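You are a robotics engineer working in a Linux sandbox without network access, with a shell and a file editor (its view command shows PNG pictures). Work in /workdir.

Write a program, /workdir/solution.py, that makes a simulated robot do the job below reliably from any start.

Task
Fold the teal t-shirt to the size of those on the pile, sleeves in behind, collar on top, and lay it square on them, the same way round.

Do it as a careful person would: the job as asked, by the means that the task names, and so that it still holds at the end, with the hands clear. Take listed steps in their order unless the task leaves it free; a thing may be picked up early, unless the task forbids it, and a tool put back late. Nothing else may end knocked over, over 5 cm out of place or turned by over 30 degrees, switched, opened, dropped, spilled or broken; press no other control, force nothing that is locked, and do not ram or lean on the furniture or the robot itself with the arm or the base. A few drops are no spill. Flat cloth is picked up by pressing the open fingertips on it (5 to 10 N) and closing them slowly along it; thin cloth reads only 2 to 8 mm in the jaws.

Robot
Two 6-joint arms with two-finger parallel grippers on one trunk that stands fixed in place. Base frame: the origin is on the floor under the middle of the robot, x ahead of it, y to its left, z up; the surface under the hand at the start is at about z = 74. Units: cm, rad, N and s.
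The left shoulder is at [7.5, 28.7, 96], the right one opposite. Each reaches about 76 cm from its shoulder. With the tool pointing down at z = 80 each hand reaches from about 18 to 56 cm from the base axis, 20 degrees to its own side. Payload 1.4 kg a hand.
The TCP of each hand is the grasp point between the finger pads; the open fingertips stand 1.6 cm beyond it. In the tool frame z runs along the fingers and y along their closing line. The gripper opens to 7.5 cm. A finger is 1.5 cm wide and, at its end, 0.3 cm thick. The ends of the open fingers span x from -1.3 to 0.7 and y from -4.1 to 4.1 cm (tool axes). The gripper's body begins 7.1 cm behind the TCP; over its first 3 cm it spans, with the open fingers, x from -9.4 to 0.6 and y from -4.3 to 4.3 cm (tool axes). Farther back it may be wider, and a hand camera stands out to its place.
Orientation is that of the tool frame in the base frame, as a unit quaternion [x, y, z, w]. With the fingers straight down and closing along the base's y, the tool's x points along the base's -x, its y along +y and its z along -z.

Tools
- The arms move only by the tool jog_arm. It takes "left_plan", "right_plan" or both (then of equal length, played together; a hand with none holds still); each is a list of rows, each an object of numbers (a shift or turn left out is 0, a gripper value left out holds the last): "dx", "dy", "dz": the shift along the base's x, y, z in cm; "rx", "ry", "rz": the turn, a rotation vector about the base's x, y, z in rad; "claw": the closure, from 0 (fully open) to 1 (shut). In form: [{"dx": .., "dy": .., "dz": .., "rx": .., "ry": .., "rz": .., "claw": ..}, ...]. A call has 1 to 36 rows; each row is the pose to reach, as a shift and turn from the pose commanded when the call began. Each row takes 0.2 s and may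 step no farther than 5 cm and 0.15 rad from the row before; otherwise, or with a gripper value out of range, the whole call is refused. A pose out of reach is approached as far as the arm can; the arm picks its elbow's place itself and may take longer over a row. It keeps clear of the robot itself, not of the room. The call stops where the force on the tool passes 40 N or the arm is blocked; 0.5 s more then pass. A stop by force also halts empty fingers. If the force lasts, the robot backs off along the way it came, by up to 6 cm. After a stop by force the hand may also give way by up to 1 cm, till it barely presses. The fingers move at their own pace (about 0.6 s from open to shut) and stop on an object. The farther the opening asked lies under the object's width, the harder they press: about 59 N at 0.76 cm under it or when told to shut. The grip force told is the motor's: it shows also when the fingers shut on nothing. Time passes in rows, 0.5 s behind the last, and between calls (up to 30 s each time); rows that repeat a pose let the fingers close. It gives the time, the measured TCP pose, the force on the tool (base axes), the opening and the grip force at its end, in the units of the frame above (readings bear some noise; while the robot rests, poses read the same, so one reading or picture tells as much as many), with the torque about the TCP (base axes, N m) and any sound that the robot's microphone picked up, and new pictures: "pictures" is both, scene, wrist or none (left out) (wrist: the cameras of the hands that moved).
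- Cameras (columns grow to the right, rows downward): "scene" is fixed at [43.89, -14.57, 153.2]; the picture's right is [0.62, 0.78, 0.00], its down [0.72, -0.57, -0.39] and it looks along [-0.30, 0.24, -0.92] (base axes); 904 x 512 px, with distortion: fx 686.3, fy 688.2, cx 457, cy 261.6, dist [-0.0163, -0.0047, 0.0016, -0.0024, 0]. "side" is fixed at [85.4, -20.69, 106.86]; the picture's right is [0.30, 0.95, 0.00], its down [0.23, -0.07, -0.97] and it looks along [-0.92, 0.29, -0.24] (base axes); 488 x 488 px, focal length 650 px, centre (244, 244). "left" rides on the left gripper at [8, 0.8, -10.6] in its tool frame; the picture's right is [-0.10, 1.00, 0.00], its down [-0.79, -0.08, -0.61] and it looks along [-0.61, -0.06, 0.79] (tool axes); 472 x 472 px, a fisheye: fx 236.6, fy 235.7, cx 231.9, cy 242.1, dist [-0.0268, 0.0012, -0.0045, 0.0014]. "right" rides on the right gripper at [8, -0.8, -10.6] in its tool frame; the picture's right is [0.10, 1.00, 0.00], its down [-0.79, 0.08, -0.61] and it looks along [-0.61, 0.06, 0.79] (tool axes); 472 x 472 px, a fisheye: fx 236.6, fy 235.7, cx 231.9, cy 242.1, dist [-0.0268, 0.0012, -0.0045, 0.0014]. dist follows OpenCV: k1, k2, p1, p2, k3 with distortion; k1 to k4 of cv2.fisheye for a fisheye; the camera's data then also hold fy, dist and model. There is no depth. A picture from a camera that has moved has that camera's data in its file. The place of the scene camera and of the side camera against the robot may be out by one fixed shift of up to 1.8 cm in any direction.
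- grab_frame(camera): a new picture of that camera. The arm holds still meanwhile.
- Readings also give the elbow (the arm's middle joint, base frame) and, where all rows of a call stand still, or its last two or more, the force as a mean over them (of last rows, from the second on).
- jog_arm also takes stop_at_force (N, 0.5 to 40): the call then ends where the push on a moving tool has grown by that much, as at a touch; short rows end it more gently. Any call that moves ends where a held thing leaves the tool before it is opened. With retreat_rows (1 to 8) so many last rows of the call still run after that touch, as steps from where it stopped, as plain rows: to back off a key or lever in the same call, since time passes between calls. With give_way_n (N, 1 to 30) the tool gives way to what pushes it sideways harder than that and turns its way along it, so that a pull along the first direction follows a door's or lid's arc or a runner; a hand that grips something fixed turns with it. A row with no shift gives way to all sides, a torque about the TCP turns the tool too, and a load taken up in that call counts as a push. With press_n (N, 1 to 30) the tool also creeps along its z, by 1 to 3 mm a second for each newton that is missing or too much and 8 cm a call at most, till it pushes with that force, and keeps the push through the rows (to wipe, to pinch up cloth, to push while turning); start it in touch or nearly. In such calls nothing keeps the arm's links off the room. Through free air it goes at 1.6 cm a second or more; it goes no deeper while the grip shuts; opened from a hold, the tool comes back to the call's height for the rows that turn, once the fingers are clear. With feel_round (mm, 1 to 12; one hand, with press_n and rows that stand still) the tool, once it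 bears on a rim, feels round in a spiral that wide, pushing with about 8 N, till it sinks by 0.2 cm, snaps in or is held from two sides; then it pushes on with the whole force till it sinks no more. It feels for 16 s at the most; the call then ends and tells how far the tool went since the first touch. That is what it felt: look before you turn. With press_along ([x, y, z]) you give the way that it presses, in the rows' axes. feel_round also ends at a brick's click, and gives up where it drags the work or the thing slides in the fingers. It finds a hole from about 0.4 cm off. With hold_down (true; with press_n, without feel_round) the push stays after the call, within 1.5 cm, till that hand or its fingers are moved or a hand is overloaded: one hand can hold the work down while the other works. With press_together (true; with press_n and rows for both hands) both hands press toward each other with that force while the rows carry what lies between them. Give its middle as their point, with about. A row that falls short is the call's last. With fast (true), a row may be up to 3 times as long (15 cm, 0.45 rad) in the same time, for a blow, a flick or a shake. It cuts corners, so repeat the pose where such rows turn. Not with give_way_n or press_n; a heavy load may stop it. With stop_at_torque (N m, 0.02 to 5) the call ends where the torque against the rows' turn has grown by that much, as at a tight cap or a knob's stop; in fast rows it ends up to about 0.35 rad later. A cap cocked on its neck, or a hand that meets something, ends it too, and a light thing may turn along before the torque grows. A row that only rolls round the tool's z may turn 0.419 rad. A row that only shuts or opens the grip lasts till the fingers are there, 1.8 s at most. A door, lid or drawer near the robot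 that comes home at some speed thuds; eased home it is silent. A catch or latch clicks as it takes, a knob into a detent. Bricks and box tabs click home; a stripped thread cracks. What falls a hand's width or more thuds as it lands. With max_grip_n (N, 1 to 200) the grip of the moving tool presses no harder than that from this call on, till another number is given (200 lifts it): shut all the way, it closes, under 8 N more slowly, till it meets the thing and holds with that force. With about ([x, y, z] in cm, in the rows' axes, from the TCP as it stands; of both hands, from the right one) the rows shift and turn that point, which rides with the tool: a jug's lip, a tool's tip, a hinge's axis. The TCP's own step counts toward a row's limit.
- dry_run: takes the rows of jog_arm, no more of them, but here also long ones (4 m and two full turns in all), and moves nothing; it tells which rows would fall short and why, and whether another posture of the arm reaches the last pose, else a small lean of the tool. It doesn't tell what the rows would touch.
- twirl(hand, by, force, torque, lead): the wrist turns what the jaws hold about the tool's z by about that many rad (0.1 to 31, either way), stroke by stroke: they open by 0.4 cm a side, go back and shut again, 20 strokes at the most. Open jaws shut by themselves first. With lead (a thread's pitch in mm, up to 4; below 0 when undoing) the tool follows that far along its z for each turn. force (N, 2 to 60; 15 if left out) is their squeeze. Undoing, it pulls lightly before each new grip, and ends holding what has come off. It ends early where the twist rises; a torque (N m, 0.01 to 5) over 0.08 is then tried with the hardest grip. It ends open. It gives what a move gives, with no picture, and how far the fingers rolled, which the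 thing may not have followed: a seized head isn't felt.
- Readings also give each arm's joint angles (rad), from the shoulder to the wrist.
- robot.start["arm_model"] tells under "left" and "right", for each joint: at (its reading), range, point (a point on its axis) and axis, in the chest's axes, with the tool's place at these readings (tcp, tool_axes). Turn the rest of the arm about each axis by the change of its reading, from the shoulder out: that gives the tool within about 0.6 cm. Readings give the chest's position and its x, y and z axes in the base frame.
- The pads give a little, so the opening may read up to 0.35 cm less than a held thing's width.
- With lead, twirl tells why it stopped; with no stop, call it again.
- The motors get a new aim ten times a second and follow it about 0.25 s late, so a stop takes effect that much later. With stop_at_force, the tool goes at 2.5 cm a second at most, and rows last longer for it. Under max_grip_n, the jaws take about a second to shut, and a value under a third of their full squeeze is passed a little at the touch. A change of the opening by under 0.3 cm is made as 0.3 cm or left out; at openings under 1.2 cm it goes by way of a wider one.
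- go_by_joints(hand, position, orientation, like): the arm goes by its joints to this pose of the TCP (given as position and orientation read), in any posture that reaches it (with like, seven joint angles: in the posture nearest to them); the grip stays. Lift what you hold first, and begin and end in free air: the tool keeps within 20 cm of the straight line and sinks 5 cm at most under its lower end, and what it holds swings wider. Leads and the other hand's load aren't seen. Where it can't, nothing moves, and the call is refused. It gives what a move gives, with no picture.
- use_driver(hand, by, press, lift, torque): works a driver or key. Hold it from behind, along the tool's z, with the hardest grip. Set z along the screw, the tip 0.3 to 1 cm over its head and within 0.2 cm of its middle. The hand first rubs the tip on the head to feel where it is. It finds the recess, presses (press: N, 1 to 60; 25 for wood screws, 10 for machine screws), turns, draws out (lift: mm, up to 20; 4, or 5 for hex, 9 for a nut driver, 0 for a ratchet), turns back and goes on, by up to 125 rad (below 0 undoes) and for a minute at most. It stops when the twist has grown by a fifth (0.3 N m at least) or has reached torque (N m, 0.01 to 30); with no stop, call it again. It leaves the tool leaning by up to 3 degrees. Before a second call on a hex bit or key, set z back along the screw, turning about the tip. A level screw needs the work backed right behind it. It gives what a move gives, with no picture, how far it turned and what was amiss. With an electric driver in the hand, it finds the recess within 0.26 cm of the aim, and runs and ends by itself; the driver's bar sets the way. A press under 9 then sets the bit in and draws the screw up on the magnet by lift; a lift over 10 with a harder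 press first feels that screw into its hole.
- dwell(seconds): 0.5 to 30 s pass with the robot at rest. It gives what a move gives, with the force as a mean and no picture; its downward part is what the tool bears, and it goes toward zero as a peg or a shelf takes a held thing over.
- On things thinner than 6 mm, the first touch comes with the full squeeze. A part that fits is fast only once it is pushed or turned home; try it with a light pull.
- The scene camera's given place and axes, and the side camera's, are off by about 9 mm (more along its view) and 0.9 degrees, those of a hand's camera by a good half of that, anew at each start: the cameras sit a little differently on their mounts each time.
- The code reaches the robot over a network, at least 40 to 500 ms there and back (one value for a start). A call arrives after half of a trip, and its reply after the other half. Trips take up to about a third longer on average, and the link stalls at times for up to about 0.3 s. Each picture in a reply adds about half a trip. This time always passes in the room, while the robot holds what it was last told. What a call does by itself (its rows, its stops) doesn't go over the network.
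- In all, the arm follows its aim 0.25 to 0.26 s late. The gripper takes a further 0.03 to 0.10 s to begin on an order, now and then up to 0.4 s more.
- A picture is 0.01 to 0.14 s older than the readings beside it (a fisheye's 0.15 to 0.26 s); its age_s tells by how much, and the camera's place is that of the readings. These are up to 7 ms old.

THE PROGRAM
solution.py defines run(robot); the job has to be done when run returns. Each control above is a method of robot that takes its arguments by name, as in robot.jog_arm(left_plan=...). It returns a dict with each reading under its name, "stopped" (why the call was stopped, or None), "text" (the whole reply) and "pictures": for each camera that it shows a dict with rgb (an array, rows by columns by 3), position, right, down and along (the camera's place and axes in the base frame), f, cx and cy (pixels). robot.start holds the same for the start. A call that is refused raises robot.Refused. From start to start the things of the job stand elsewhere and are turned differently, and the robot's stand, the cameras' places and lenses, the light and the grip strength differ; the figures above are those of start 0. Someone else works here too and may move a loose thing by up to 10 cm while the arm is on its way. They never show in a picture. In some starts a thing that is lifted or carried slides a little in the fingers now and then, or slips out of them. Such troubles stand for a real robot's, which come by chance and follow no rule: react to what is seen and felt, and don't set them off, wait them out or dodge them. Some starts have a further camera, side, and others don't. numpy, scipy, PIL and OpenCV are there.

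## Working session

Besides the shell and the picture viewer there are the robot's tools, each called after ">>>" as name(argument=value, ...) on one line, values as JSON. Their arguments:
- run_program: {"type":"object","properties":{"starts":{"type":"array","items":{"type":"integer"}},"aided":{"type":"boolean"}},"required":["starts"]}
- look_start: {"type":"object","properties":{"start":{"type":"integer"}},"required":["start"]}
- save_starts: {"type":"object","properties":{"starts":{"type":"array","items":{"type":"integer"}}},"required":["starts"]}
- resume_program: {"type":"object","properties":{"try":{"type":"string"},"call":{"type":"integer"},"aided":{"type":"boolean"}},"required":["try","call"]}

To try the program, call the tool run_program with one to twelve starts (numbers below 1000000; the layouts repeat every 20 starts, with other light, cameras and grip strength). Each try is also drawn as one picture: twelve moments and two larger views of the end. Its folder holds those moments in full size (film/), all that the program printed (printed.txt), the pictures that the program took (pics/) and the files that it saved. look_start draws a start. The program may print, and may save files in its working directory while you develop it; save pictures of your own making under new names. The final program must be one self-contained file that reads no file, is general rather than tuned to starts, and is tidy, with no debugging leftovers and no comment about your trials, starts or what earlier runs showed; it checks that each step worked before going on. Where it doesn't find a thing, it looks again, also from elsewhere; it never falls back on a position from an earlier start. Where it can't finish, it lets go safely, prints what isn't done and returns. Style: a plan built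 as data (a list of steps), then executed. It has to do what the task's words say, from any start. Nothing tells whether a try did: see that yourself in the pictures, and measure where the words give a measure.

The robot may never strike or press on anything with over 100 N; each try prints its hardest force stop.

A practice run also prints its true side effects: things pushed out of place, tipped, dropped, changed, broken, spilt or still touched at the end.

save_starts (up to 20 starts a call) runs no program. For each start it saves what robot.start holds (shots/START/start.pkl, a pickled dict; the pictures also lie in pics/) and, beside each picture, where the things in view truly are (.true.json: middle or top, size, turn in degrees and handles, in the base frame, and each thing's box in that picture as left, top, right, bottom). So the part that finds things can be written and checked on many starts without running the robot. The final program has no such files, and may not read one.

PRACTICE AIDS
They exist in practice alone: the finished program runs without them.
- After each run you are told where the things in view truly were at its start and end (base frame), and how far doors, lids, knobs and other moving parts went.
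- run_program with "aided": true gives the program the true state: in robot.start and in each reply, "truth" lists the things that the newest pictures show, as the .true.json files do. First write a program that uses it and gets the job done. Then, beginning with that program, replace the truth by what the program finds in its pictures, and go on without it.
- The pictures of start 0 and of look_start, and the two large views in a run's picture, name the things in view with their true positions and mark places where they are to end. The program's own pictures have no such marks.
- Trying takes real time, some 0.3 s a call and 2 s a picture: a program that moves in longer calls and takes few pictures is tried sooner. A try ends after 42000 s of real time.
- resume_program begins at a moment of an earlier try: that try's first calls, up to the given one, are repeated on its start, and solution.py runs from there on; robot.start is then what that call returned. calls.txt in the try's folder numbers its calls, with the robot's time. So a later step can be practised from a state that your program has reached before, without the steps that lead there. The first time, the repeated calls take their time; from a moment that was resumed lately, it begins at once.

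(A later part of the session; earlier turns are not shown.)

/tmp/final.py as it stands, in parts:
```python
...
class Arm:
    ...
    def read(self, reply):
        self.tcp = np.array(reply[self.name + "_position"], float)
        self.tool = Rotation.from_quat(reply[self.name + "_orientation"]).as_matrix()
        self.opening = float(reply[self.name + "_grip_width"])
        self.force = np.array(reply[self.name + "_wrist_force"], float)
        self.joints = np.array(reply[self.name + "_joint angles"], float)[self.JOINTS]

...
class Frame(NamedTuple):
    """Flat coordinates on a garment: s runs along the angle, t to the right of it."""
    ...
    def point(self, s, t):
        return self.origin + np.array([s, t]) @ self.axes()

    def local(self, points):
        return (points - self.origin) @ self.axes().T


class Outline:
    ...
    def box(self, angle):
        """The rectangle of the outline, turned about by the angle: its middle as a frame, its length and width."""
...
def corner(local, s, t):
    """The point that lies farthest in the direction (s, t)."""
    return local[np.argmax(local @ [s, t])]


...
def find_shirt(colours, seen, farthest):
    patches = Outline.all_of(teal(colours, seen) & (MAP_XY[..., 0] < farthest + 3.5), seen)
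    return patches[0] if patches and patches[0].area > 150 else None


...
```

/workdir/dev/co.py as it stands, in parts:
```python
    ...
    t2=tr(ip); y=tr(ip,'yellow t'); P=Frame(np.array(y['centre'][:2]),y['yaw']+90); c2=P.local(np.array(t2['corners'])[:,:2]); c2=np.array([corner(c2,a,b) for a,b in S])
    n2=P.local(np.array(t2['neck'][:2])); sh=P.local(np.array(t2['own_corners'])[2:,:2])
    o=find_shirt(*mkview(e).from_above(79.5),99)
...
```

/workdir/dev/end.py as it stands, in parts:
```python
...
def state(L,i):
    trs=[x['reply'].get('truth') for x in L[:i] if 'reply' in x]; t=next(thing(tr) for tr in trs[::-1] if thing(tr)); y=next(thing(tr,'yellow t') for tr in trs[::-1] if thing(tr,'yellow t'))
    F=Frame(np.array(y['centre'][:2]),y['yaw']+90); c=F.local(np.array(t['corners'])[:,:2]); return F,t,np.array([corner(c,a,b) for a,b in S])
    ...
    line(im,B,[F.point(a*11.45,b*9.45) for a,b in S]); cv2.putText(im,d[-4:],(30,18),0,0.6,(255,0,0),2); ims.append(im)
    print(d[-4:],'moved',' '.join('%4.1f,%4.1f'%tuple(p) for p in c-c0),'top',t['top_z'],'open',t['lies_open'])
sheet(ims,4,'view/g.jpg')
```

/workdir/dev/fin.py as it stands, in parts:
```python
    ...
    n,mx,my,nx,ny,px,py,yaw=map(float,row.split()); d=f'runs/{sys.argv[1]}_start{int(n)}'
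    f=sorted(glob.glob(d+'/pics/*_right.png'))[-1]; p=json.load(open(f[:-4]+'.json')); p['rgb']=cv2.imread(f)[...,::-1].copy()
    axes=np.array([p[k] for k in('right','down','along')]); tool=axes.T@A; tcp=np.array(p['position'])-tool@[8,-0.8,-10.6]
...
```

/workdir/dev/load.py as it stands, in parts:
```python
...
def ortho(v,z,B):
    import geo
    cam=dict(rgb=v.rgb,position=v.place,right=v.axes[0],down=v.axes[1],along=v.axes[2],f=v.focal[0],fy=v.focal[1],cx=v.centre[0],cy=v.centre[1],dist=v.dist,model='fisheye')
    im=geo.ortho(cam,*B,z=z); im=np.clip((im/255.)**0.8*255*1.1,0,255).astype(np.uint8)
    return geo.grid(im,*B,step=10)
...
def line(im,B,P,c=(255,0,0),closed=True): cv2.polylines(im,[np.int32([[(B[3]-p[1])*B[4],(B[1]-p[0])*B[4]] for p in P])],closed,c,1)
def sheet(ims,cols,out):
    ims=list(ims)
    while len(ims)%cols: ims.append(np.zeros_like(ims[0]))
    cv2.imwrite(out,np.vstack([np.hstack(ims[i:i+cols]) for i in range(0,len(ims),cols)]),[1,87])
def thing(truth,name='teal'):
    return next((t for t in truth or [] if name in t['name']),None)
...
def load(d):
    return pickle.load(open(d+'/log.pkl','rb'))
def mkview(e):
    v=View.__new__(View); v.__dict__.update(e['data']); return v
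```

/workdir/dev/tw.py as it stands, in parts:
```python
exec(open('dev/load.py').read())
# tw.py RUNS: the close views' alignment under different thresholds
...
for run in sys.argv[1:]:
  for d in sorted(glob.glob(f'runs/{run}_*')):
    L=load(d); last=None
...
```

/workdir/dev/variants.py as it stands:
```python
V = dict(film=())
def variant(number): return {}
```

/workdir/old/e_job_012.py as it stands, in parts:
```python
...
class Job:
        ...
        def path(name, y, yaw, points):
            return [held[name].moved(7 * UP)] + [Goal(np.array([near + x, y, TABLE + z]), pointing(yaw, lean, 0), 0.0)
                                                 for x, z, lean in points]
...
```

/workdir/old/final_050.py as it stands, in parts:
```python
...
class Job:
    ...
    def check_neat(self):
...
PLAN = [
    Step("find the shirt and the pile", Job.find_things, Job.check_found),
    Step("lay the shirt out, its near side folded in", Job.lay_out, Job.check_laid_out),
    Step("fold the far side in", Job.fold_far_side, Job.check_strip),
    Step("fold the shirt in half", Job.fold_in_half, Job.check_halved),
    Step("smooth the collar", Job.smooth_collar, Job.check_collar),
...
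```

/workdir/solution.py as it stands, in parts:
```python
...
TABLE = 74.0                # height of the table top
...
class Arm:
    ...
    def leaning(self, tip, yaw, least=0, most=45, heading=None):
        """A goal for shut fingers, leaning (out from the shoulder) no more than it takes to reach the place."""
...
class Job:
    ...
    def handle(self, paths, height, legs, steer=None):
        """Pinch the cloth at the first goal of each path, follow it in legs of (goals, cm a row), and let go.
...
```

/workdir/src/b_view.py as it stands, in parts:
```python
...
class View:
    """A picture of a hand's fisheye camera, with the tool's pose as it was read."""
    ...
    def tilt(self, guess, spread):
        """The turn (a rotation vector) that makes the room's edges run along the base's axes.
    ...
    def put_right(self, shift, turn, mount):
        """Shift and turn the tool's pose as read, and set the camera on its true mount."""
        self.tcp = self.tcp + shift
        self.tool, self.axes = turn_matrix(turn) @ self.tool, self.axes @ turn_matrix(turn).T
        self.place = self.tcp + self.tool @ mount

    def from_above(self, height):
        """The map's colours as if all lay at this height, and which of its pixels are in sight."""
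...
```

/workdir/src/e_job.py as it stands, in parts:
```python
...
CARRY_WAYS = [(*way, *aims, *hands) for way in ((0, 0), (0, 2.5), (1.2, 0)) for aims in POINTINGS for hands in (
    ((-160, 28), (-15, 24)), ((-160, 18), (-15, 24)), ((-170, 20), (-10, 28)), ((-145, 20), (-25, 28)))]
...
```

View /workdir/view/g.jpg

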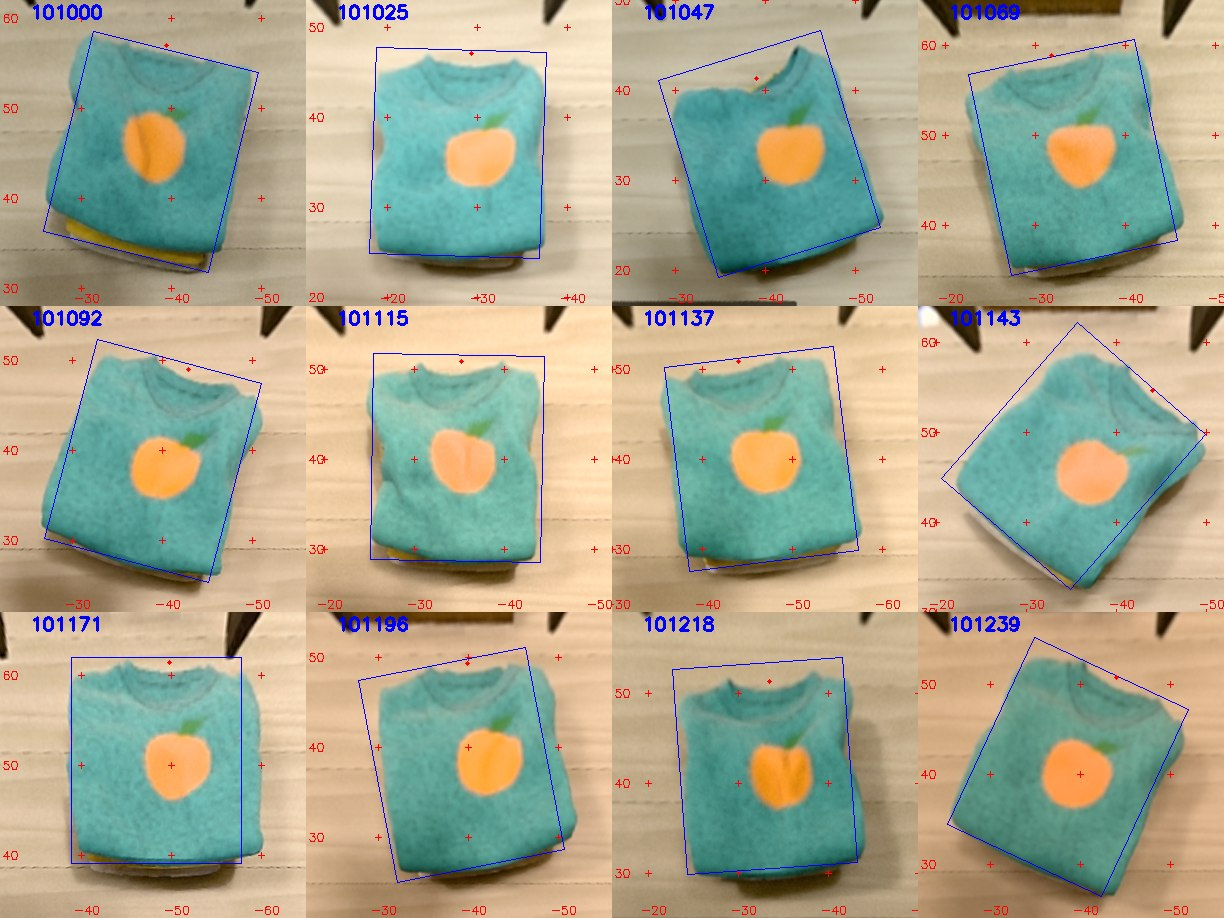

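```bash
cd /workdir; cat > dev/l7.py <<'E'
exec(open('dev/load.py').read())
# l7.py RUNS: the halved length by layout, and what goes with it
R=[]; S=((1,-1),(1,1),(-1,1),(-1,-1))
for run in sys.argv[1:]:
  for d in sorted(glob.glob(f'runs/{run}_*')):
    if not os.path.exists(d+'/log.pkl'): continue
    L=load(d); ix=lambda tag:[i for i,e in enumerate(L) if e.get('tag')==tag]
    if not ix('placed') or not ix('drift'): continue
    tr=lambda i,n='teal': next(thing(x['reply'].get('truth'),n) for x in L[:i][::-1] if 'reply' in x and thing(x['reply'].get('truth'),n))
    ih=ix('half')[0]; hf=L[ih]; F=Frame(np.array(hf['frame'][0]),hf['frame'][1]); t0=tr(ih)
    n0=F.local(np.array(t0['neck'][:2])); oc0=F.local(np.array(t0['own_corners'])[:,:2])
    i1=ix('halved')[0]; t1=tr(i1); n1=F.local(np.array(t1['neck'][:2])); oc1=F.local(np.array(t1['own_corners'])[:,:2])
    ic=ix('carry')[0]; C=L[ic]; t1b=tr(ic); n1b=F.local(np.array(t1b['neck'][:2]))
    B=Frame(np.array(C['box'][0]),C['box'][1]); c1=B.local(np.array(t1b['corners'])[:,:2]); c1=np.array([corner(c1,a,b) for a,b in S]); nb=B.local(np.array(t1b['neck'][:2]))
    ip=ix('placed')[0]; t2=tr(ip); y=tr(ip,'yellow t'); P=Frame(np.array(y['centre'][:2]),y['yaw']+90); c2=P.local(np.array(t2['corners'])[:,:2]); c2=np.array([corner(c2,a,b) for a,b in S]); n2=P.local(np.array(t2['neck'][:2]))
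    first=np.mean([p[0] for p in hf['spots'].values()]); due=hf['hem']-hf['drag']; dr=L[ix('drift')[0]]
    R.append([int(run),int(d.split('start')[-1])%20,C['length'],L[i1]['length'],F.origin[0],F.origin[1],F.angle,first,n0[0],hf['hem'],oc0[:2,0].mean()-hf['hem'],hf['drag'],dr.get('end',np.nan),oc1[:2,0].mean()-due,n1[0]-due,n1b[0]-due,len(ix('halved'))>1,nb[0]-C['hang']+C['length']/2,nb[0]-c1[2:,0].mean()-(n2[0]-c2[2:,0].mean()),P.origin[0]])
R=np.array(R,float); N='run lay len0 lenA x y ang first neck0 hem hemT drag end hem1 neckA neckB strok Tflap loss px'.split(); pickle.dump((R,N),open('/tmp/l7.pkl','wb'))
for r in set(R[:,0]):
    for k in ('len0','lenA','neckA','neckB','Tflap'): R[R[:,0]==r,N.index(k)]-=R[R[:,0]==r,N.index(k)].mean()
print('  n '+' '.join('%5s'%k for k in N[1:]))
for l in range(20):
    m=R[:,1]==l
    if m.any(): print('%3d '%m.sum()+' '.join('%5.1f'%v for v in np.nanmean(R[m,1:],0)))
print('sd  '+' '.join('%5.2f'%v for v in np.nanstd(R[:,1:],0)))
Q=R[~np.isnan(R).any(1)]; print('cor '+' '.join('%5.2f'%v for v in np.corrcoef(Q[:,1:].T)[1]))
E
python dev/l7.py 036 037 038 039 041 044 046 047 049
```

```text
  n   lay  len0  lenA     x     y   ang first neck0   hem  hemT  drag   end  hem1 neckA neckB strok Tflap  loss    px
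  5   0.0  -0.1  -1.2  26.5 -16.4  88.9   2.6   1.0  42.4  -0.0  17.8  -0.6  -0.3  -3.0   0.4   0.8   0.1   1.2  44.8
  4   1.0  -0.2   0.9  25.8 -16.6  89.5   2.6   1.0  42.3  -0.1  17.6  -0.9  -0.5   4.2   0.4   0.0  -0.4   1.7  35.9
  4   2.0  -0.4  -0.5  27.2 -16.7  89.2   2.6   1.2  42.7   0.0  17.8  -1.0  -0.3  -0.5  -0.6   0.5  -0.5   1.3  40.6
  4   3.0  -0.0   0.0  26.9 -16.4  90.0   2.6   1.0  42.6  -0.2  18.2  -1.3  -0.5   0.3  -0.1   0.5   0.0   2.0  49.4
  5   4.0  -0.2   0.1  26.5 -16.7  89.5   2.6   1.0  42.3   0.1  17.6  -0.6   0.0   1.4   0.1   0.2  -0.4   1.1  37.2
  5   5.0  -0.1   0.8  24.6 -13.7  87.3   2.5   1.1  43.0  -0.3  20.9  -1.4  -0.9   2.6  -0.6   0.0  -0.3   1.5  36.0
  5   6.0   0.2   0.6  26.6 -16.8  89.4   2.5   1.1  42.8  -0.1  17.9  -1.1  -0.9   1.4  -0.1   0.4   0.4   1.4  42.9
  8   7.0   0.5  -0.0  26.3 -17.1  91.0   2.6   1.1  42.9  -0.2  17.9  -1.3  -0.9  -2.4   0.4   0.8   0.7   2.9  31.4
  5   8.0  -0.4  -0.5  26.4 -16.7  88.9   2.5   0.9  42.5  -0.4  17.7  -1.3  -0.5  -1.2  -0.2   0.6  -0.7  -0.0  39.6
  5   9.0  -0.1  -0.8  26.9 -16.3  88.2   2.7   1.1  42.6   0.1  18.0  -0.8   0.0  -2.4   0.2   0.8  -0.1   1.2  45.0
  5  10.0   0.1   1.0  25.8 -16.2  88.1   2.5   1.1  42.5   0.2  17.9  -0.9  -0.3   3.8   0.6   0.0   0.3   1.4  41.3
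  5  11.0  -0.2   0.2  26.3 -16.7  89.2   2.7   1.3  42.8  -0.1  17.9  -1.0  -0.4   0.9  -0.3   0.4  -0.3   1.3  45.4
  8  12.0  -0.2  -0.4  25.3 -16.7  89.7   2.5   1.3  42.6   0.1  17.8  -0.9  -0.5  -0.7  -0.4   0.5  -0.1   1.3  39.1
  4  13.0   0.6  -0.1  26.0 -16.1  87.6   2.8   1.0  42.5  -0.1  18.0  -1.1  -0.9   0.1   0.6   0.5   0.8   1.5  43.8
  6  14.0  -0.1   0.2  25.5 -16.7  89.7   2.7   1.0  42.7  -0.2  17.9  -1.1  -0.6   1.1  -0.2   0.2  -0.3   1.4  40.7
  4  15.0  -0.3   0.5  26.3 -16.5  88.5   2.5   1.1  42.4  -0.0  17.6  -0.3  -0.2   2.4  -0.2   0.0  -0.3   1.6  39.8
  9  16.0   0.2  -0.7  26.1 -16.9  90.3   2.7   1.0  42.7  -0.2  17.8  -1.2  -0.9  -3.0   0.3   0.9   0.4   1.6  36.6
  4  17.0   0.4  -0.1  25.7 -16.9  90.0   2.6   0.9  42.6  -0.5  17.8  -1.1  -0.9  -1.3   0.0   0.5   0.3   1.6  36.8
  4  18.0   0.3   1.3  26.8 -16.6  89.9   2.5   1.2  42.9  -0.4  18.2  -1.6  -1.0   3.3   0.0   0.0   0.4   2.4  41.0
  6  19.0  -0.2  -0.3  24.9 -16.3  88.4   2.7   1.2  42.8  -0.2  18.2  -0.7  -0.4  -1.2  -0.4   0.5  -0.3   0.5  41.5
sd   5.59  0.46  1.14  0.88  0.75  1.26  0.20  0.21  0.30  0.33  0.73  0.52  0.52  3.56  0.69  0.50  0.69  1.08  4.14
cor  0.16  1.00  0.29 -0.02 -0.14  0.16 -0.07 -0.07  0.26 -0.13  0.02 -0.49 -0.58  0.04  0.70  0.00  0.93  0.47 -0.20
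```

View /workdir/runs/050_start101047/film.png

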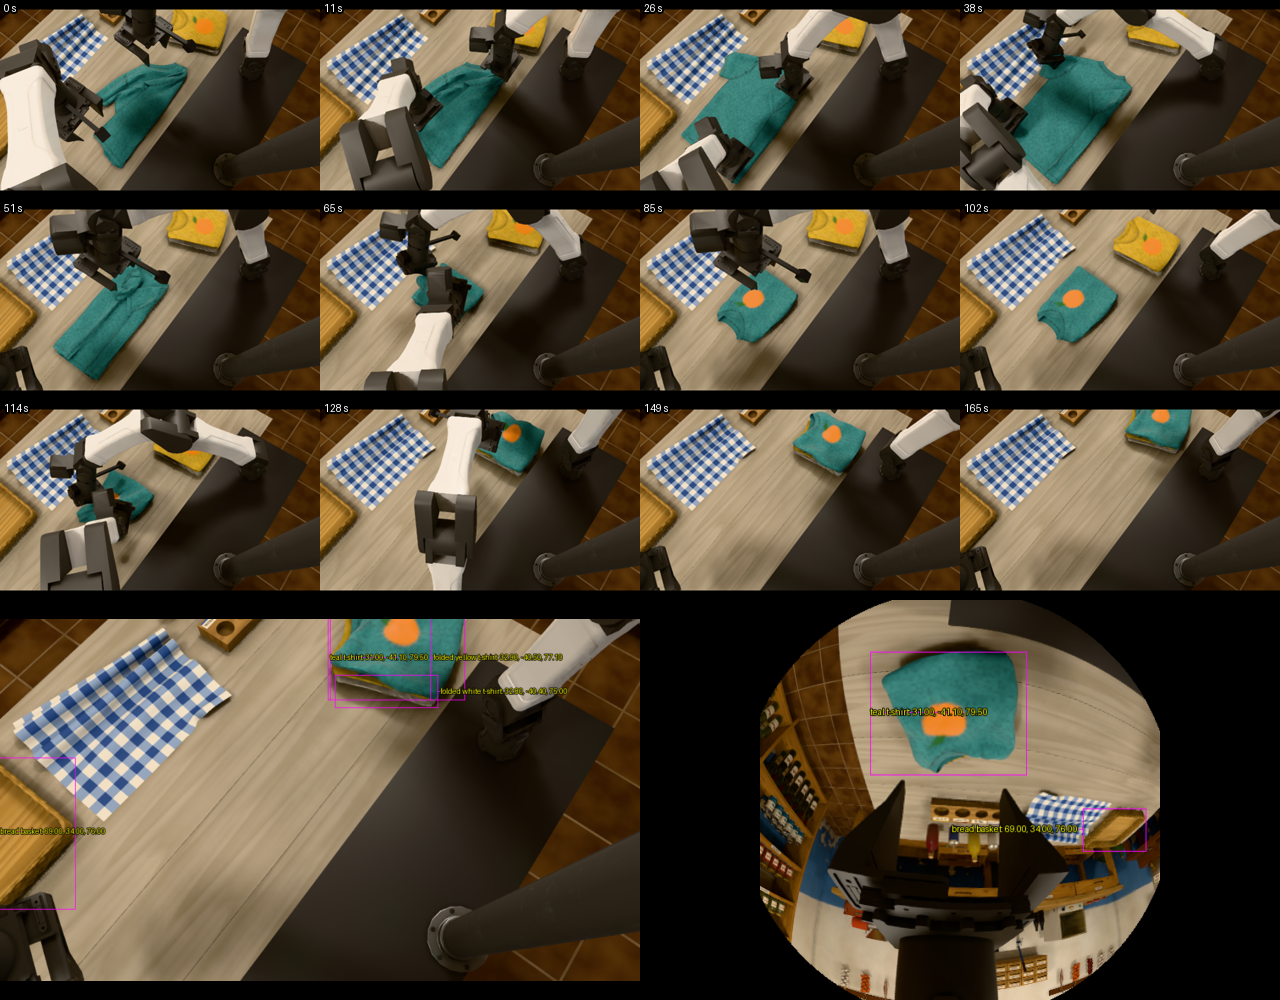

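```bash
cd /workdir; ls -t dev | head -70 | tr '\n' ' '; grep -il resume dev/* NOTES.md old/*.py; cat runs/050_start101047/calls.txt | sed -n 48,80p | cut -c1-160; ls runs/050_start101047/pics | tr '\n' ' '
```

```text
l7.py tw.py tv.py end.py variants.py co.py hv.py st.py pt.py fp.py spy2.py bl.py lt.py ql.py probe3.py mc2.py mc.py lay.py wd.py fin.py final_build.sh sv.py tr.py p20.py ck.py p19.py hg.py p18.py fl.py fc.py harness.py p17.py p16.py p15.py rp2.py mh4.py mh3.py p14.py mh2.py p13.py mh.py tt.py replan.py p12.py ed.py cl.py p11.py sq.py p10.py p9.py p8.py p7.py probe2.py p6.py hm.py p5.py p4.py p3.py p2.py p1.py fake.py ln.py tc.py pr.py hd.py sl.py final.py res.py v12.py v11.py 48 88.3 s jog_arm
49 88.3 s grab_frame
50 89.7 s dry_run
51 93.3 s jog_arm
52 98.2 s jog_arm
53 101.8 s jog_arm
54 102.0 s grab_frame
55 103.2 s dry_run
56 106.9 s jog_arm
57 106.9 s grab_frame
58 108.1 s dwell
59 108.2 s grab_frame
60 109.4 s dwell
61 109.5 s grab_frame
62 109.8 s grab_frame
63 112.4 s jog_arm
64 114.5 s jog_arm
65 117.1 s jog_arm
66 121.2 s jog_arm
67 123.0 s jog_arm
68 124.6 s jog_arm
69 126.3 s jog_arm
70 128.1 s jog_arm
71 133.4 s jog_arm
72 133.5 s grab_frame
73 137.8 s jog_arm
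74 139.2 s jog_arm
75 140.6 s jog_arm
76 141.8 s jog_arm
77 143.2 s jog_arm
78 144.6 s jog_arm
79 148.7 s jog_arm
80 148.7 s grab_frame
000_left.json 000_left.png 000_right.json 000_right.png 000_scene.json 000_scene.png 000_side.json 000_side.png 002_right.json 002_right.png 005_right.json 005_right.png 006_left.json 006_left.png 011_left.json 011_left.png 012_right.json 012_right.png 023_right.json 023_right.png 025_left.json 025_left.png 026_right.json 026_right.png 036_right.json 036_right.png 039_left.json 039_left.png 040_right.json 040_right.png 047_left.json 047_left.png 053_right.json 053_right.png 060_right.json 060_right.png 062_right.json 062_right.png 069_right.json 069_right.png 072_left.json 072_left.png 075_left.json 075_left.png 077_left.json 077_left.png 078_right.json 078_right.png 091_right.json 091_right.png 101_right.json 101_right.png 103_right.json 103_right.png 114_right.json 114_right.png 
```

```bash
cd /workdir; cat > /tmp/s.py <<'E'
exec(open('dev/load.py').read())
d='runs/050_start101047/pics/'; ims=[]
AA={'right':np.array([[0.10,1,0],[-0.79,0.08,-0.61],[-0.61,0.06,0.79]]),'left':np.array([[-0.10,1,0],[-0.79,-0.08,-0.61],[-0.61,-0.06,0.79]])}
for f in sorted(glob.glob(d+'*_left.png')+glob.glob(d+'*_right.png')):
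    h='left' if 'left' in f else 'right'; A=Rotation.from_matrix(AA[h]).as_matrix()
    p=json.load(open(f[:-4]+'.json')); p['rgb']=cv2.imread(f)[...,::-1].copy()
    axes=np.array([p[k] for k in('right','down','along')]); tool=axes.T@A; tcp=np.array(p['position'])-tool@[8,0.8 if h=='left' else -0.8,-10.6]
    v=View(p,tcp,tool,7.5); t,db=v.tilt(np.zeros(3),3.5); print(f[-14:],tcp,np.degrees(t),np.degrees(db),len(v.lengths))
    if f[len(d):len(d)+3] in ('053','060','072','077','078','091'):
        v.put_right(np.zeros(3),t,np.array([8,0.8 if h=='left' else -0.8,-10.6])); B=[18,54,-20,20,10] if '091' not in f else [14,50,-50,-10,10]
        im=ortho(v,75.5,B); ims.append(np.vstack([im,cv2.resize(v.rgb[...,::-1],(400,400))]))
        o=find_shirt(*v.from_above(75.5),60); print('     ',o.box(90))
sheet(ims,3,'view/g.jpg')
E
python /tmp/s.py; grep -c retake runs/04[4-9]_*/log.txt | grep -v ":0" | tr '\n' ' '
```

```text
s/000_left.png [30.6 13.  96. ] [4.5 1.6 3. ] [0.2 0.2 0.2] 114
/000_right.png [ 30.2 -13.5  96.2] [ 1.1 -4.7 -1.7] [0.3 0.2 0.2] 93
/002_right.png [ 34.  -36.6 100.2] [-2.2 -4.2 -2.2] [0.2 0.2 0.2] 188
/005_right.png [ 29.8  -4.2 102. ] [ 3.1 -4.1 -1.2] [0.2 0.2 0.2] 150
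s/006_left.png [33.1 36.2 95. ] [1.  3.1 3.6] [0.1 0.2 0.1] 134
s/011_left.png [35.5 11.3 81.9] [ 2.9 -0.1  3.5] [0.2 0.4 0.2] 109
/012_right.png [ 25.4 -23.7  81.7] [ 0.3 -4.9 -1.3] [0.2 0.3 0.2] 99
/023_right.png [ 29.9  -4.6 102.1] [ 3.1 -3.8 -1.1] [0.1 0.3 0.2] 151
s/025_left.png [50.3 23.5 82.1] [1.7 2.2 3.9] [0.1 0.2 0.2] 119
/026_right.png [54.9 -6.5 81.4] [-0.2 -3.  -2.2] [0.1 0.2 0.2] 251
/036_right.png [ 31.8  -2.1 100.2] [ 2.4 -4.8 -1. ] [0.2 0.2 0.2] 131
s/039_left.png [ 26.3 -14.3  82.5] [3.5 0.8 4.4] [0.3 0.3 0.2] 110
/040_right.png [ 43.7 -15.3  81.4] [-1.  -4.1 -1.1] [0.1 0.1 0.2] 158
s/047_left.png [28.  -1.6 86.8] [3.7 2.5 5.1] [0.2 0.2 0.2] 131
/053_right.png [ 31.9  -2.6 100.6] [ 2.2 -4.1 -1.4] [0.2 0.2 0.2] 133
      (Frame(origin=array([37.4, -1.2]), angle=np.float64(89.0)), np.float64(20.209873261662686), np.float64(20.350452060697215))
/060_right.png [ 31.7  -2.4 100.7] [ 2.3 -4.4 -1. ] [0.2 0.2 0.2] 136
      (Frame(origin=array([37.1,  0.2]), angle=np.float64(91.0)), np.float64(23.390484729100883), np.float64(19.811216835027928))
/062_right.png [ 28.  -39.7 101.1] [-2.9 -3.1 -2.4] [0.2 0.2 0.1] 184
/069_right.png [ 27.5 -30.5 101.7] [-1.2 -4.3 -2.3] [0.2 0.2 0.1] 153
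s/072_left.png [29.4  4.6 82.8] [ 2.8 -0.2  4.4] [0.2 0.2 0.2] 131
      (Frame(origin=array([39.6, -1.7]), angle=np.float64(84.0)), np.float64(29.110370833310412), np.float64(24.087584813402962))
s/075_left.png [29.5  4.6 82.9] [ 2.3 -0.5  4.6] [0.2 0.2 0.2] 115
s/077_left.png [29.5  4.6 82.9] [ 2.6 -1.6  4.6] [0.2 0.3 0.2] 119
      (Frame(origin=array([39.7, -1.5]), angle=np.float64(83.0)), np.float64(28.900744033149564), np.float64(24.6102551279032))
/078_right.png [44.5  3.8 82.5] [ 0.4 -3.4 -0.9] [0.2 0.3 0.2] 183
      (Frame(origin=array([36.7,  2.7]), angle=np.float64(88.0)), np.float64(20.134329047262153), np.float64(20.461655331259593))
/091_right.png [ 27.6 -31.3 101.8] [-1.4 -4.3 -1.8] [0.2 0.2 0.2] 133
      (Frame(origin=array([ 31.6, -31.3]), angle=np.float64(93.0)), np.float64(22.2556189580969), np.float64(23.568009448340817))
/101_right.png [ 27.6 -31.  101.6] [-1.6 -4.4 -1.2] [0.2 0.1 0.1] 124
/103_right.png [ 27.7 -31.1 101.2] [-1.3 -4.5 -1.3] [0.2 0.1 0.1] 130
/114_right.png [ 28.1 -40.2 101.2] [-3.5 -3.4 -1.1] [0.2 0.2 0.1] 154
runs/044_start7692/log.txt:1 runs/044_start7716/log.txt:3 runs/044_start7732/log.txt:2 runs/044_start7752/log.txt:2 runs/044_start7816/log.txt:1 runs/044_start7820/log.txt:1 runs/044_start7844/log.txt:1 runs/044_start7914/log.txt:1 runs/045_start7927/log.txt:1 runs/045_start7992/log.txt:2 runs/045_start8003/log.txt:1 runs/045_start8048/log.txt:2 runs/045_start8078/log.txt:1 runs/045_start8102/log.txt:1 runs/046_start8206/log.txt:1 runs/046_start8275/log.txt:1 runs/046_start8297/log.txt:5 runs/046_start8325/log.txt:1 runs/046_start8356/log.txt:3 runs/046_start8392/log.txt:3 runs/047_start8443/log.txt:1 runs/047_start8487/log.txt:1 runs/047_start8616/log.txt:1 runs/047_start8632/log.txt:1 runs/048_start8647/log.txt:1 runs/048_start8667/log.txt:1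 runs/048_start8687/log.txt:1 runs/048_start8745/log.txt:1 runs/048_start8843/log.txt:1 runs/048_start8871/log.txt:1 runs/049_start8901/log.txt:1 runs/049_start8966/log.txt:1 runs/049_start9072/log.txt:3 
```

View /workdir/view/g.jpg

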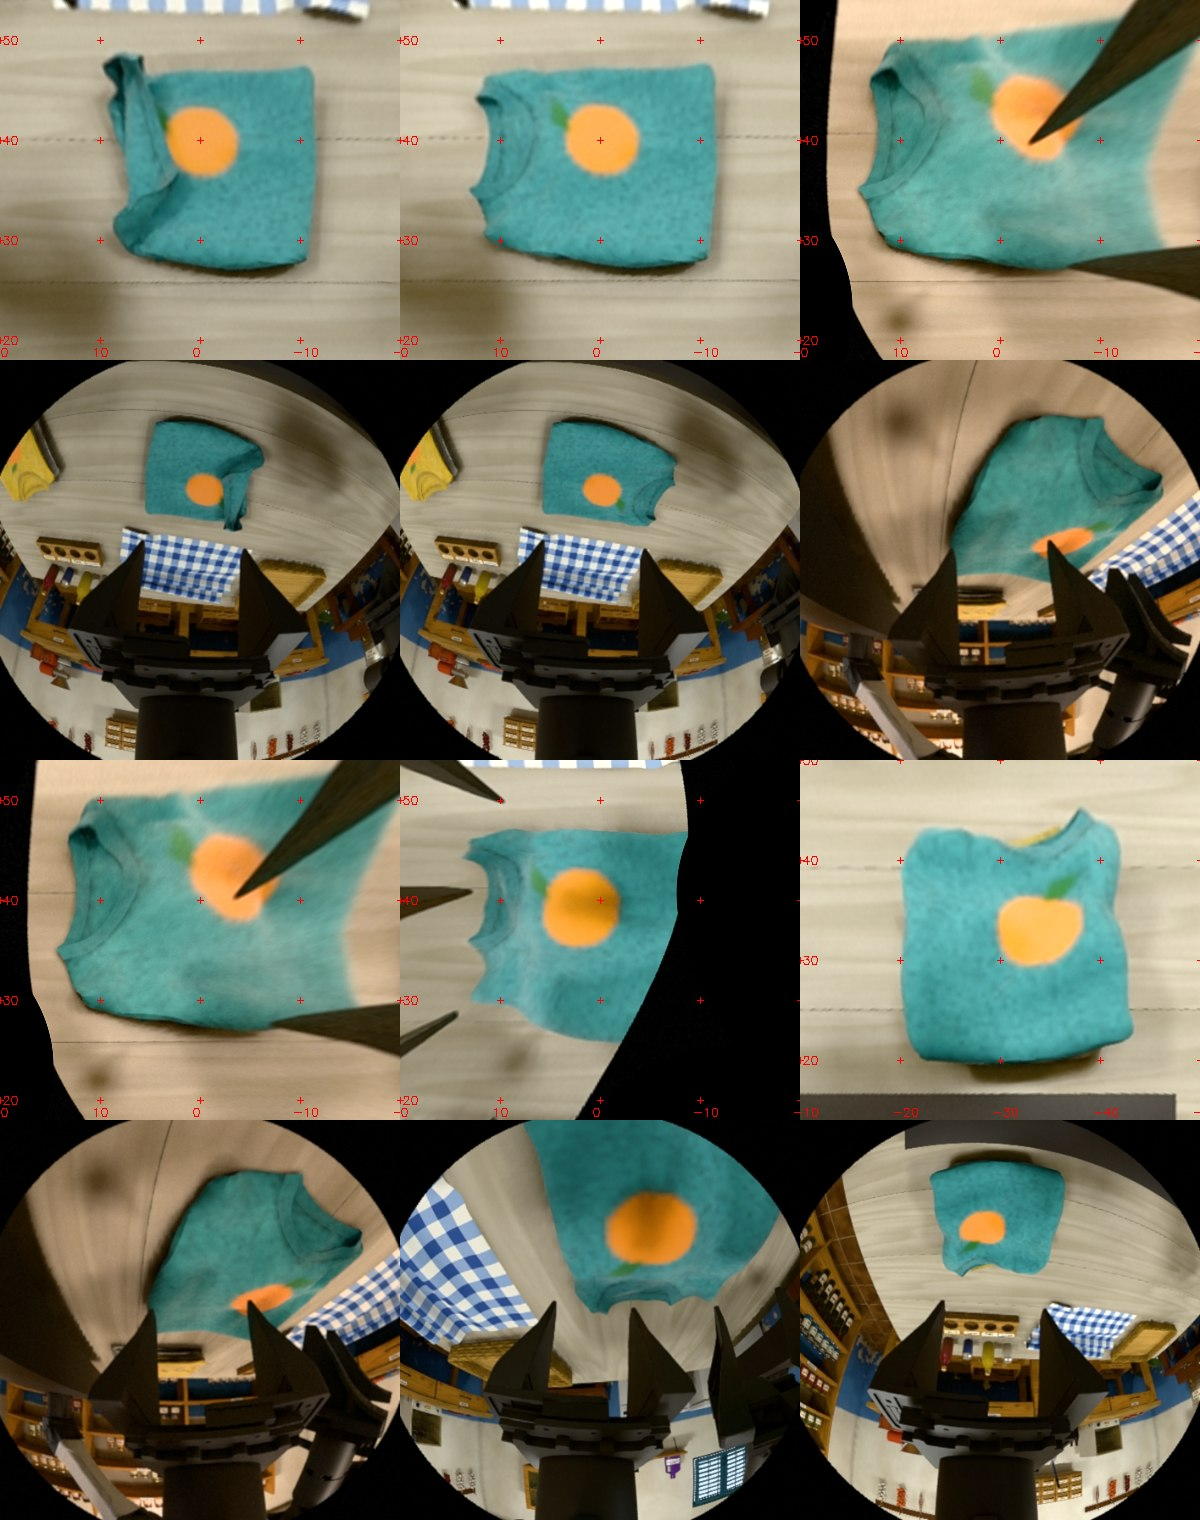

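```bash
cd /workdir
for r in 044_start7787 046_start8307 047_start8487 049_start8987; do echo $r; grep -m1 -n "dry_run carry_over" runs/$r/log.txt | cut -c1-80; grep -E "# (carry|chosen|held)" runs/$r/log.txt | tail -4 | cut -c1-260; done; ls shots | head -30 | tr '\n' ' '
cat > dev/replay.py <<'E'
# ---- replay of an earlier try up to the carry; the variant is taken from a queue
import json
_q = json.load(open('/workdir/dev/queue.json')); _job = _q['todo'].pop(0); _q['done'].append([os.getcwd()] + _job); json.dump(_q, open('/workdir/dev/queue.json', 'w'))
_TRY, _NAME, _CODE = _job
class _Replay:
    def __init__(s, robot):
        s.r, s.Refused = robot, robot.Refused
        s.start = pickle.load(open(f'/workdir/shots/{_TRY.split("start")[-1]}/start.pkl', 'rb'))
        L = [e for e in pickle.load(open(f'/workdir/runs/{_TRY}/log.pkl', 'rb')) if 'reply' in e]
        s.left = L[:next(i for i, e in enumerate(L) if 'carry_over' in e['where'])]
    def __getattr__(s, name):
        def call(**kw):
            if s.left:
                e = s.left.pop(0); assert e['kind'] == name, (e['kind'], name, e['where'])
                return e['reply']
            return getattr(s.r, name)(**kw)
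        return call
_run2 = run
def variant(number): return dict(name=_NAME, source=_TRY)
def run(robot):
    exec(_CODE, globals()); del PLAN[-1]
    _run2(_Replay(robot))
E
```

```text
044_start7787
138:65 dry_run carry_over/first_possible/can_do t=None real=1855 stop=None
  # carry {'place': [[34.78, -31.4], -5.62], 'hang': 15.3, 'openings': {'left': 6.54, 'right': 6.7}, 'box': [[34.2, 2.45], 83.0], 'length': 23.29, 'width': 19.84, 'spots': {'left': [3.75, -7.3], 'right': [3.55, 6.24]}, 'pile': [[30.62, -31.48], 1.86]}
  # chosen {'choice': [0, 0, -82, 29, 0.4, [-160, 28], [-15, 24]]}
  # held {'widths': {'left': 0.79, 'right': 0.94}}
  # chosen {'choice': [[[32.15, -40.29], 17.86], 4, 3.0]}
046_start8307
128:60 dry_run carry_over/first_possible/can_do t=None real=1567 stop=None
  # chosen {'choice': [[[32.5, -29.52], -1.17], 4, 3.0]}
  # carry {'place': [[34.35, -30.5], -9.26], 'hang': 14.98, 'openings': {'left': 7.5, 'right': 7.5}, 'box': [[35.5, 3.12], 89.0], 'length': 24.2, 'width': 20.02, 'spots': {'left': [2.98, -6.39], 'right': [2.78, 6.3]}, 'pile': [[31.47, -30.47], -1.39]}
  # chosen {'choice': [0, 0, -82, 29, 0.4, [-160, 28], [-15, 24]]}
  # held {'widths': {'left': 0.78, 'right': 1.02}}
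047_start8487
126:57 dry_run carry_over/first_possible/can_do t=None real=2064 stop=None
  # carry {'place': [[33.52, -31.16], -6.13], 'hang': 14.79, 'openings': {'left': 7.5, 'right': 6.44}, 'box': [[35.75, 2.87], 90.0], 'length': 24.75, 'width': 19.0, 'spots': {'left': [2.51, -6.23], 'right': [2.31, 6.68]}, 'pile': [[31.01, -31.18], 1.41]}
  # chosen {'choice': [0, 0, -82, 29, 0.4, [-160, 28], [-15, 24]]}
  # held {'widths': {'left': 0.84, 'right': 0.96}}
  # chosen {'choice': [[[32.21, -40.04], 21.41], 15, 3.0]}
049_start8987
123:55 dry_run carry_over/first_possible/can_do t=None real=1931 stop=None
  # carry {'place': [[34.73, -31.82], -5.02], 'hang': 15.17, 'openings': {'left': 7.5, 'right': 6.84}, 'box': [[35.37, 1.35], 88.0], 'length': 23.65, 'width': 19.84, 'spots': {'left': [3.45, -6.49], 'right': [3.25, 6.79]}, 'pile': [[31.23, -31.89], 2.4]}
  # chosen {'choice': [0, 0, -82, 29, 0.4, [-160, 28], [-15, 24]]}
  # held {'widths': {'left': 0.77, 'right': 0.91}}
  # chosen {'choice': [[[32.27, -40.86], 21.4], 15, 3.0]}
0 1 10 11 12 13 14 15 16 17 18 19 2 3 4 5 6 7 8 9 
```

>>> save_starts(starts=[7787,8307,8487,8987])

```text
shots/7787: start.pkl, pics/000_scene.true.json, pics/000_right.true.json, pics/000_left.true.json, pics/000_side.true.json
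shots/8307: start.pkl, pics/000_scene.true.json, pics/000_right.true.json, pics/000_left.true.json, pics/000_side.true.json
shots/8487: start.pkl, pics/000_scene.true.json, pics/000_right.true.json, pics/000_left.true.json, pics/000_side.true.json
shots/8987: start.pkl, pics/000_scene.true.json, pics/000_right.true.json, pics/000_left.true.json, pics/000_side.true.json
```

```bash
cd /workdir; cat > dev/rbuild.sh <<'E'
cd /workdir; cat src/[a-e]_*.py dev/variants.py dev/harness.py | sed -e 's/goal = arm.leaning(tip, frame.angle + yaw,/goal = arm.leaning(tip, frame.angle + yaw - side * TOE[name] * (1 - max(hangs - 0.6, 0) \/ 0.4),/' -e 's/self.handle(paths, TABLE + 1.5, \[(3, 3)\] \* 4)/self.handle(paths, TABLE + 1.5, LEGS)/' > solution.py
cat >> solution.py <<'F'
TOE = {"left": 0, "right": 0}; LEGS = [(3, 3)] * 4
F
cat dev/replay.py >> solution.py
E
sh dev/rbuild.sh; grep -c "TOE\[name\]\|1.5, LEGS" solution.py
cat > dev/q.py <<'E'
import json,os
def put(jobs):
    q=json.load(open('/workdir/dev/queue.json')) if os.path.exists('/workdir/dev/queue.json') else {'done':[]}
    q['todo']=[list(j) for j in jobs]; json.dump(q,open('/workdir/dev/queue.json','w'))
E
mkdir -p /tmp/x_start1; cd /tmp/x_start1; for t in 044_start7787 046_start8307 047_start8487 049_start8987; do python - <<E
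import sys; sys.path[:0]=['/workdir','/workdir/dev']
import q; q.put([('$t','test','pass')])
import solution
class R:
    class Refused(Exception): pass
    def __getattr__(s,n):
        def f(**k): raise SystemExit('live at '+n)
        return f
try: solution.run(R())
except SystemExit as e: print('$t',e)
E
grep "# carry" log.txt | tail -1 | cut -c1-150; done; rm /workdir/dev/queue.json
```

```text
3
044_start7787 live at dry_run
  # carry {'place': [[34.41, -31.41], -5.62], 'hang': 15.29, 'openings': {'left': 6.55, 'right': 6.57}, 'box': [[34.2, 2.44], 83.0], 'length': 23.31, 
046_start8307 live at dry_run
  # carry {'place': [[34.46, -30.5], -9.22], 'hang': 14.96, 'openings': {'left': 7.5, 'right': 7.21}, 'box': [[35.49, 3.13], 90.0], 'length': 24.25, '
047_start8487 live at dry_run
  # carry {'place': [[33.69, -31.15], -6.13], 'hang': 14.83, 'openings': {'left': 7.5, 'right': 6.21}, 'box': [[35.8, 2.95], 89.0], 'length': 24.62, '
049_start8987 live at dry_run
  # carry {'place': [[34.91, -31.81], -5.02], 'hang': 15.25, 'openings': {'left': 7.5, 'right': 6.85}, 'box': [[35.35, 1.26], 88.0], 'length': 23.44, 
```

```bash
cd /workdir; python - <<'E'
import sys; sys.path.insert(0,'dev'); import q
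q.put([('046_start8307','base','pass'),
       ('046_start8307','toe15','TOE={"left":15,"right":15}'),
       ('046_start8307','pitch','CARRY_WAYS=[w for w in CARRY_WAYS if w[2]==-58]')])
E
sed -n 58,60p runs/046_start8307/calls.txt
```

```text
58 122.2 s jog_arm
59 122.5 s grab_frame
60 124.5 s dry_run
```

>>> resume_program(try="046_start8307", call=59, aided=true)

```text
start 8307: the program ran to its end; ended at 183 s after 24 calls; force stops 0; side effects: tee pile was pushed out of place; picture: runs/052_start8307/film.png
truly, at the start (base frame, cm): teal t-shirt middle [30.7, -2.2, 75.2], its own corners (two of the hem, then the upper outer ends) [[36.2, 15.5, 75.1], [32.0, 12.2, 74.2], [44.5, 3.9, 74.9], [33.3, -11.6, 74.6]], the middle of its top edge [34.0, -19.6, 74.2], 47% lying open; folded yellow t-shirt middle [32.5, -40.8, 77.1], turned -71.0 degrees; folded white t-shirt middle [32.3, -40.3, 75.0], turned -74.0 degrees; bread basket middle [69.0, 34.0, 76.0], turned 90.0 degrees; checked napkin middle [68.9, -0.5, 75.3], its own corners [[83.1, 14.2, 74.0], [57.3, 17.0, 74.0], [58.0, -17.0, 74.0], [74.2, -18.6, 74.0]], 65% lying open
truly, at the end (base frame, cm): teal t-shirt middle [29.9, -31.3, 79.6], its own corners (two of the hem, then the upper outer ends) [[34.8, -26.6, 78.8], [33.7, -32.7, 79.1], [32.6, -37.9, 80.4], [32.4, -31.3, 78.7]], the middle of its top edge [41.3, -32.3, 78.3], 29% lying open; folded yellow t-shirt middle [31.6, -30.7, 77.1], turned -90.0 degrees; folded white t-shirt middle [31.4, -30.7, 75.0], turned -90.0 degrees; bread basket middle [69.0, 34.0, 76.0], turned 90.0 degrees
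The shirt lies folded on the pile.
```

```bash
cd /workdir; cat > dev/rv.py <<'E'
exec(open('dev/load.py').read())
# rv.py [FIRST]: the resumed landings
q=json.load(open('dev/queue.json'))['done'][int(sys.argv[1]) if len(sys.argv)>1 else 0:]; S=((1,-1),(1,1),(-1,1),(-1,-1)); ims=[]
D={}
for d in sorted(glob.glob('runs/0[5-9]*')+glob.glob('runs/1*')):
    if os.path.exists(d+'/log.txt'):
        m=re.search(r"'name': '(.*?)', 'source': '(.*?)'",open(d+'/log.txt').readline())
        if m: D[m[1],m[2]]=d
for _,src,name,code in q:
    d=D.get((name,src))
    if not d: continue
    L=load(d); ix=lambda tag:[i for i,e in enumerate(L) if e.get('tag')==tag]
    tr=lambda i,n='teal': next(thing(x['reply'].get('truth'),n) for x in L[:i][::-1] if 'reply' in x and thing(x['reply'].get('truth'),n))
    if not ix('placed'): print(src,name,'not placed'); continue
    ic=ix('carry')[0]; C=L[ic]; t1=tr(ic); B=Frame(np.array(C['box'][0]),C['box'][1]); c1=B.local(np.array(t1['corners'])[:,:2]); c1=np.array([corner(c1,a,b) for a,b in S]); n1=B.local(np.array(t1['neck'][:2]))
    ip=ix('placed')[-1]; t2=tr(ip); y=tr(ip,'yellow t'); P=Frame(np.array(y['centre'][:2]),y['yaw']+90); c2=P.local(np.array(t2['corners'])[:,:2]); c2=np.array([corner(c2,a,b) for a,b in S]); n2=P.local(np.array(t2['neck'][:2]))
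    ch=L[[i for i in ix('chosen') if 'carry' in L[i]['where']][0]]['choice']
    print(src[-4:],'%-10s'%name,'loss %4.1f'%(n1[0]-c1[2:,0].mean()-(n2[0]-c2[2:,0].mean())),'neck',n2-[11.45,0],'back %4.1f front %4.1f'%(c2[2:,0].mean()+11.45,c2[:2,0].mean()-11.45),'wF %4.1f wB %4.1f'%(c2[1,1]-c2[0,1],c2[2,1]-c2[3,1]),'top %4.1f open %.2f'%(t2['top_z']-78.2,t2['lies_open']),ch[:4])
    o=np.round(P.origin); Bx=[o[0]-16,o[0]+16,o[1]-16,o[1]+16,8]; im=ortho(mkview([e for e in L if e['kind']=='view'][-1]),79.4,Bx)
    line(im,Bx,[P.point(a*11.45,b*9.45) for a,b in S]); cv2.putText(im,src[-4:]+' '+name,(30,18),0,0.6,(255,0,0),2); ims.append(im)
sheet(ims,min(5,len(ims)),'view/g.jpg')
E
python dev/rv.py; python - <<'E'
import sys; sys.path.insert(0,'/workdir/dev'); import q
q.put([('046_start8307','toe15','TOE={"left":15,"right":15}'),
       ('046_start8307','pitch','CARRY_WAYS=[w for w in CARRY_WAYS if w[2]==-58]'),
       ('046_start8307','steep','LANDING=[(0.945,0.95,1),(0.62,0.8,1),(0.27,0.62,0.6),(0.04,0.46,0.3),(-0.04,0.22,0.1)]'),
       ('046_start8307','slow','LEGS=[(3,3)]*3+[(3,1.2)]')])
E
```

```text
8307 base       loss  3.1 neck [-1.8  1.6] back  0.6 front -1.4 wF 18.3 wB 18.3 top  4.7 open 0.29 [0, 0, -82, 29]
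```

>>> resume_program(try="046_start8307", call=59, aided=true)

```text
start 8307: the program ran to its end; ended at 181 s after 22 calls; force stops 0; side effects: tee pile was pushed out of place; picture: runs/053_start8307/film.png
truly, at the start (base frame, cm): teal t-shirt middle [30.7, -2.2, 75.2], its own corners (two of the hem, then the upper outer ends) [[36.2, 15.5, 75.1], [32.0, 12.2, 74.2], [44.5, 3.9, 74.9], [33.3, -11.6, 74.6]], the middle of its top edge [34.0, -19.6, 74.2], 47% lying open; folded yellow t-shirt middle [32.5, -40.8, 77.1], turned -71.0 degrees; folded white t-shirt middle [32.3, -40.3, 75.0], turned -74.0 degrees; bread basket middle [69.0, 34.0, 76.0], turned 90.0 degrees; checked napkin middle [68.9, -0.5, 75.3], its own corners [[83.1, 14.2, 74.0], [57.3, 17.0, 74.0], [58.0, -17.0, 74.0], [74.2, -18.6, 74.0]], 65% lying open
truly, at the end (base frame, cm): teal t-shirt middle [30.3, -31.1, 79.8], its own corners (two of the hem, then the upper outer ends) [[35.3, -27.1, 78.7], [33.5, -32.5, 79.1], [32.7, -37.2, 81.2], [33.2, -31.2, 78.7]], the middle of its top edge [40.9, -31.4, 78.3], 27% lying open; folded yellow t-shirt middle [31.6, -30.7, 77.1], turned -90.0 degrees; folded white t-shirt middle [31.4, -30.7, 75.0], turned -90.0 degrees; bread basket middle [69.0, 34.0, 76.0], turned 90.0 degrees
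The shirt lies folded on the pile.
```

>>> resume_program(try="046_start8307", call=59, aided=true)

```text
start 8307: the program ran to its end; ended at 183 s after 23 calls; force stops 0; side effects: tee pile was pushed out of place; picture: runs/054_start8307/film.png
truly, at the start (base frame, cm): teal t-shirt middle [30.7, -2.2, 75.2], its own corners (two of the hem, then the upper outer ends) [[36.2, 15.5, 75.1], [32.0, 12.2, 74.2], [44.5, 3.9, 74.9], [33.3, -11.6, 74.6]], the middle of its top edge [34.0, -19.6, 74.2], 47% lying open; folded yellow t-shirt middle [32.5, -40.8, 77.1], turned -71.0 degrees; folded white t-shirt middle [32.3, -40.3, 75.0], turned -74.0 degrees; bread basket middle [69.0, 34.0, 76.0], turned 90.0 degrees; checked napkin middle [68.9, -0.5, 75.3], its own corners [[83.1, 14.2, 74.0], [57.3, 17.0, 74.0], [58.0, -17.0, 74.0], [74.2, -18.6, 74.0]], 65% lying open
truly, at the end (base frame, cm): teal t-shirt middle [30.3, -32.1, 79.7], its own corners (two of the hem, then the upper outer ends) [[35.2, -27.5, 79.0], [34.1, -32.9, 79.1], [32.6, -38.7, 80.3], [32.2, -31.6, 78.7]], the middle of its top edge [41.7, -32.2, 78.4], 27% lying open; folded yellow t-shirt middle [31.6, -30.7, 77.1], turned -90.0 degrees; folded white t-shirt middle [31.4, -30.7, 75.0], turned -90.0 degrees; bread basket middle [69.0, 34.0, 76.0], turned 90.0 degrees
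The shirt lies folded on the pile.
```

>>> resume_program(try="046_start8307", call=59, aided=true)

```text
start 8307: the program ran to its end; ended at 182 s after 23 calls; force stops 0; side effects: tee pile was pushed out of place; picture: runs/055_start8307/film.png
truly, at the start (base frame, cm): teal t-shirt middle [30.7, -2.2, 75.2], its own corners (two of the hem, then the upper outer ends) [[36.2, 15.5, 75.1], [32.0, 12.2, 74.2], [44.5, 3.9, 74.9], [33.3, -11.6, 74.6]], the middle of its top edge [34.0, -19.6, 74.2], 47% lying open; folded yellow t-shirt middle [32.5, -40.8, 77.1], turned -71.0 degrees; folded white t-shirt middle [32.3, -40.3, 75.0], turned -74.0 degrees; bread basket middle [69.0, 34.0, 76.0], turned 90.0 degrees; checked napkin middle [68.9, -0.5, 75.3], its own corners [[83.1, 14.2, 74.0], [57.3, 17.0, 74.0], [58.0, -17.0, 74.0], [74.2, -18.6, 74.0]], 65% lying open
truly, at the end (base frame, cm): teal t-shirt middle [30.6, -31.3, 79.7], its own corners (two of the hem, then the upper outer ends) [[35.1, -26.3, 78.7], [33.9, -32.8, 79.1], [33.1, -38.2, 80.7], [32.9, -31.2, 79.1]], the middle of its top edge [41.7, -32.0, 78.3], 28% lying open; folded yellow t-shirt middle [31.6, -30.7, 77.1], turned -90.0 degrees; folded white t-shirt middle [31.4, -30.7, 75.0], turned -90.0 degrees; bread basket middle [69.0, 34.0, 76.0], turned 90.0 degrees
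The shirt lies folded on the pile.
```

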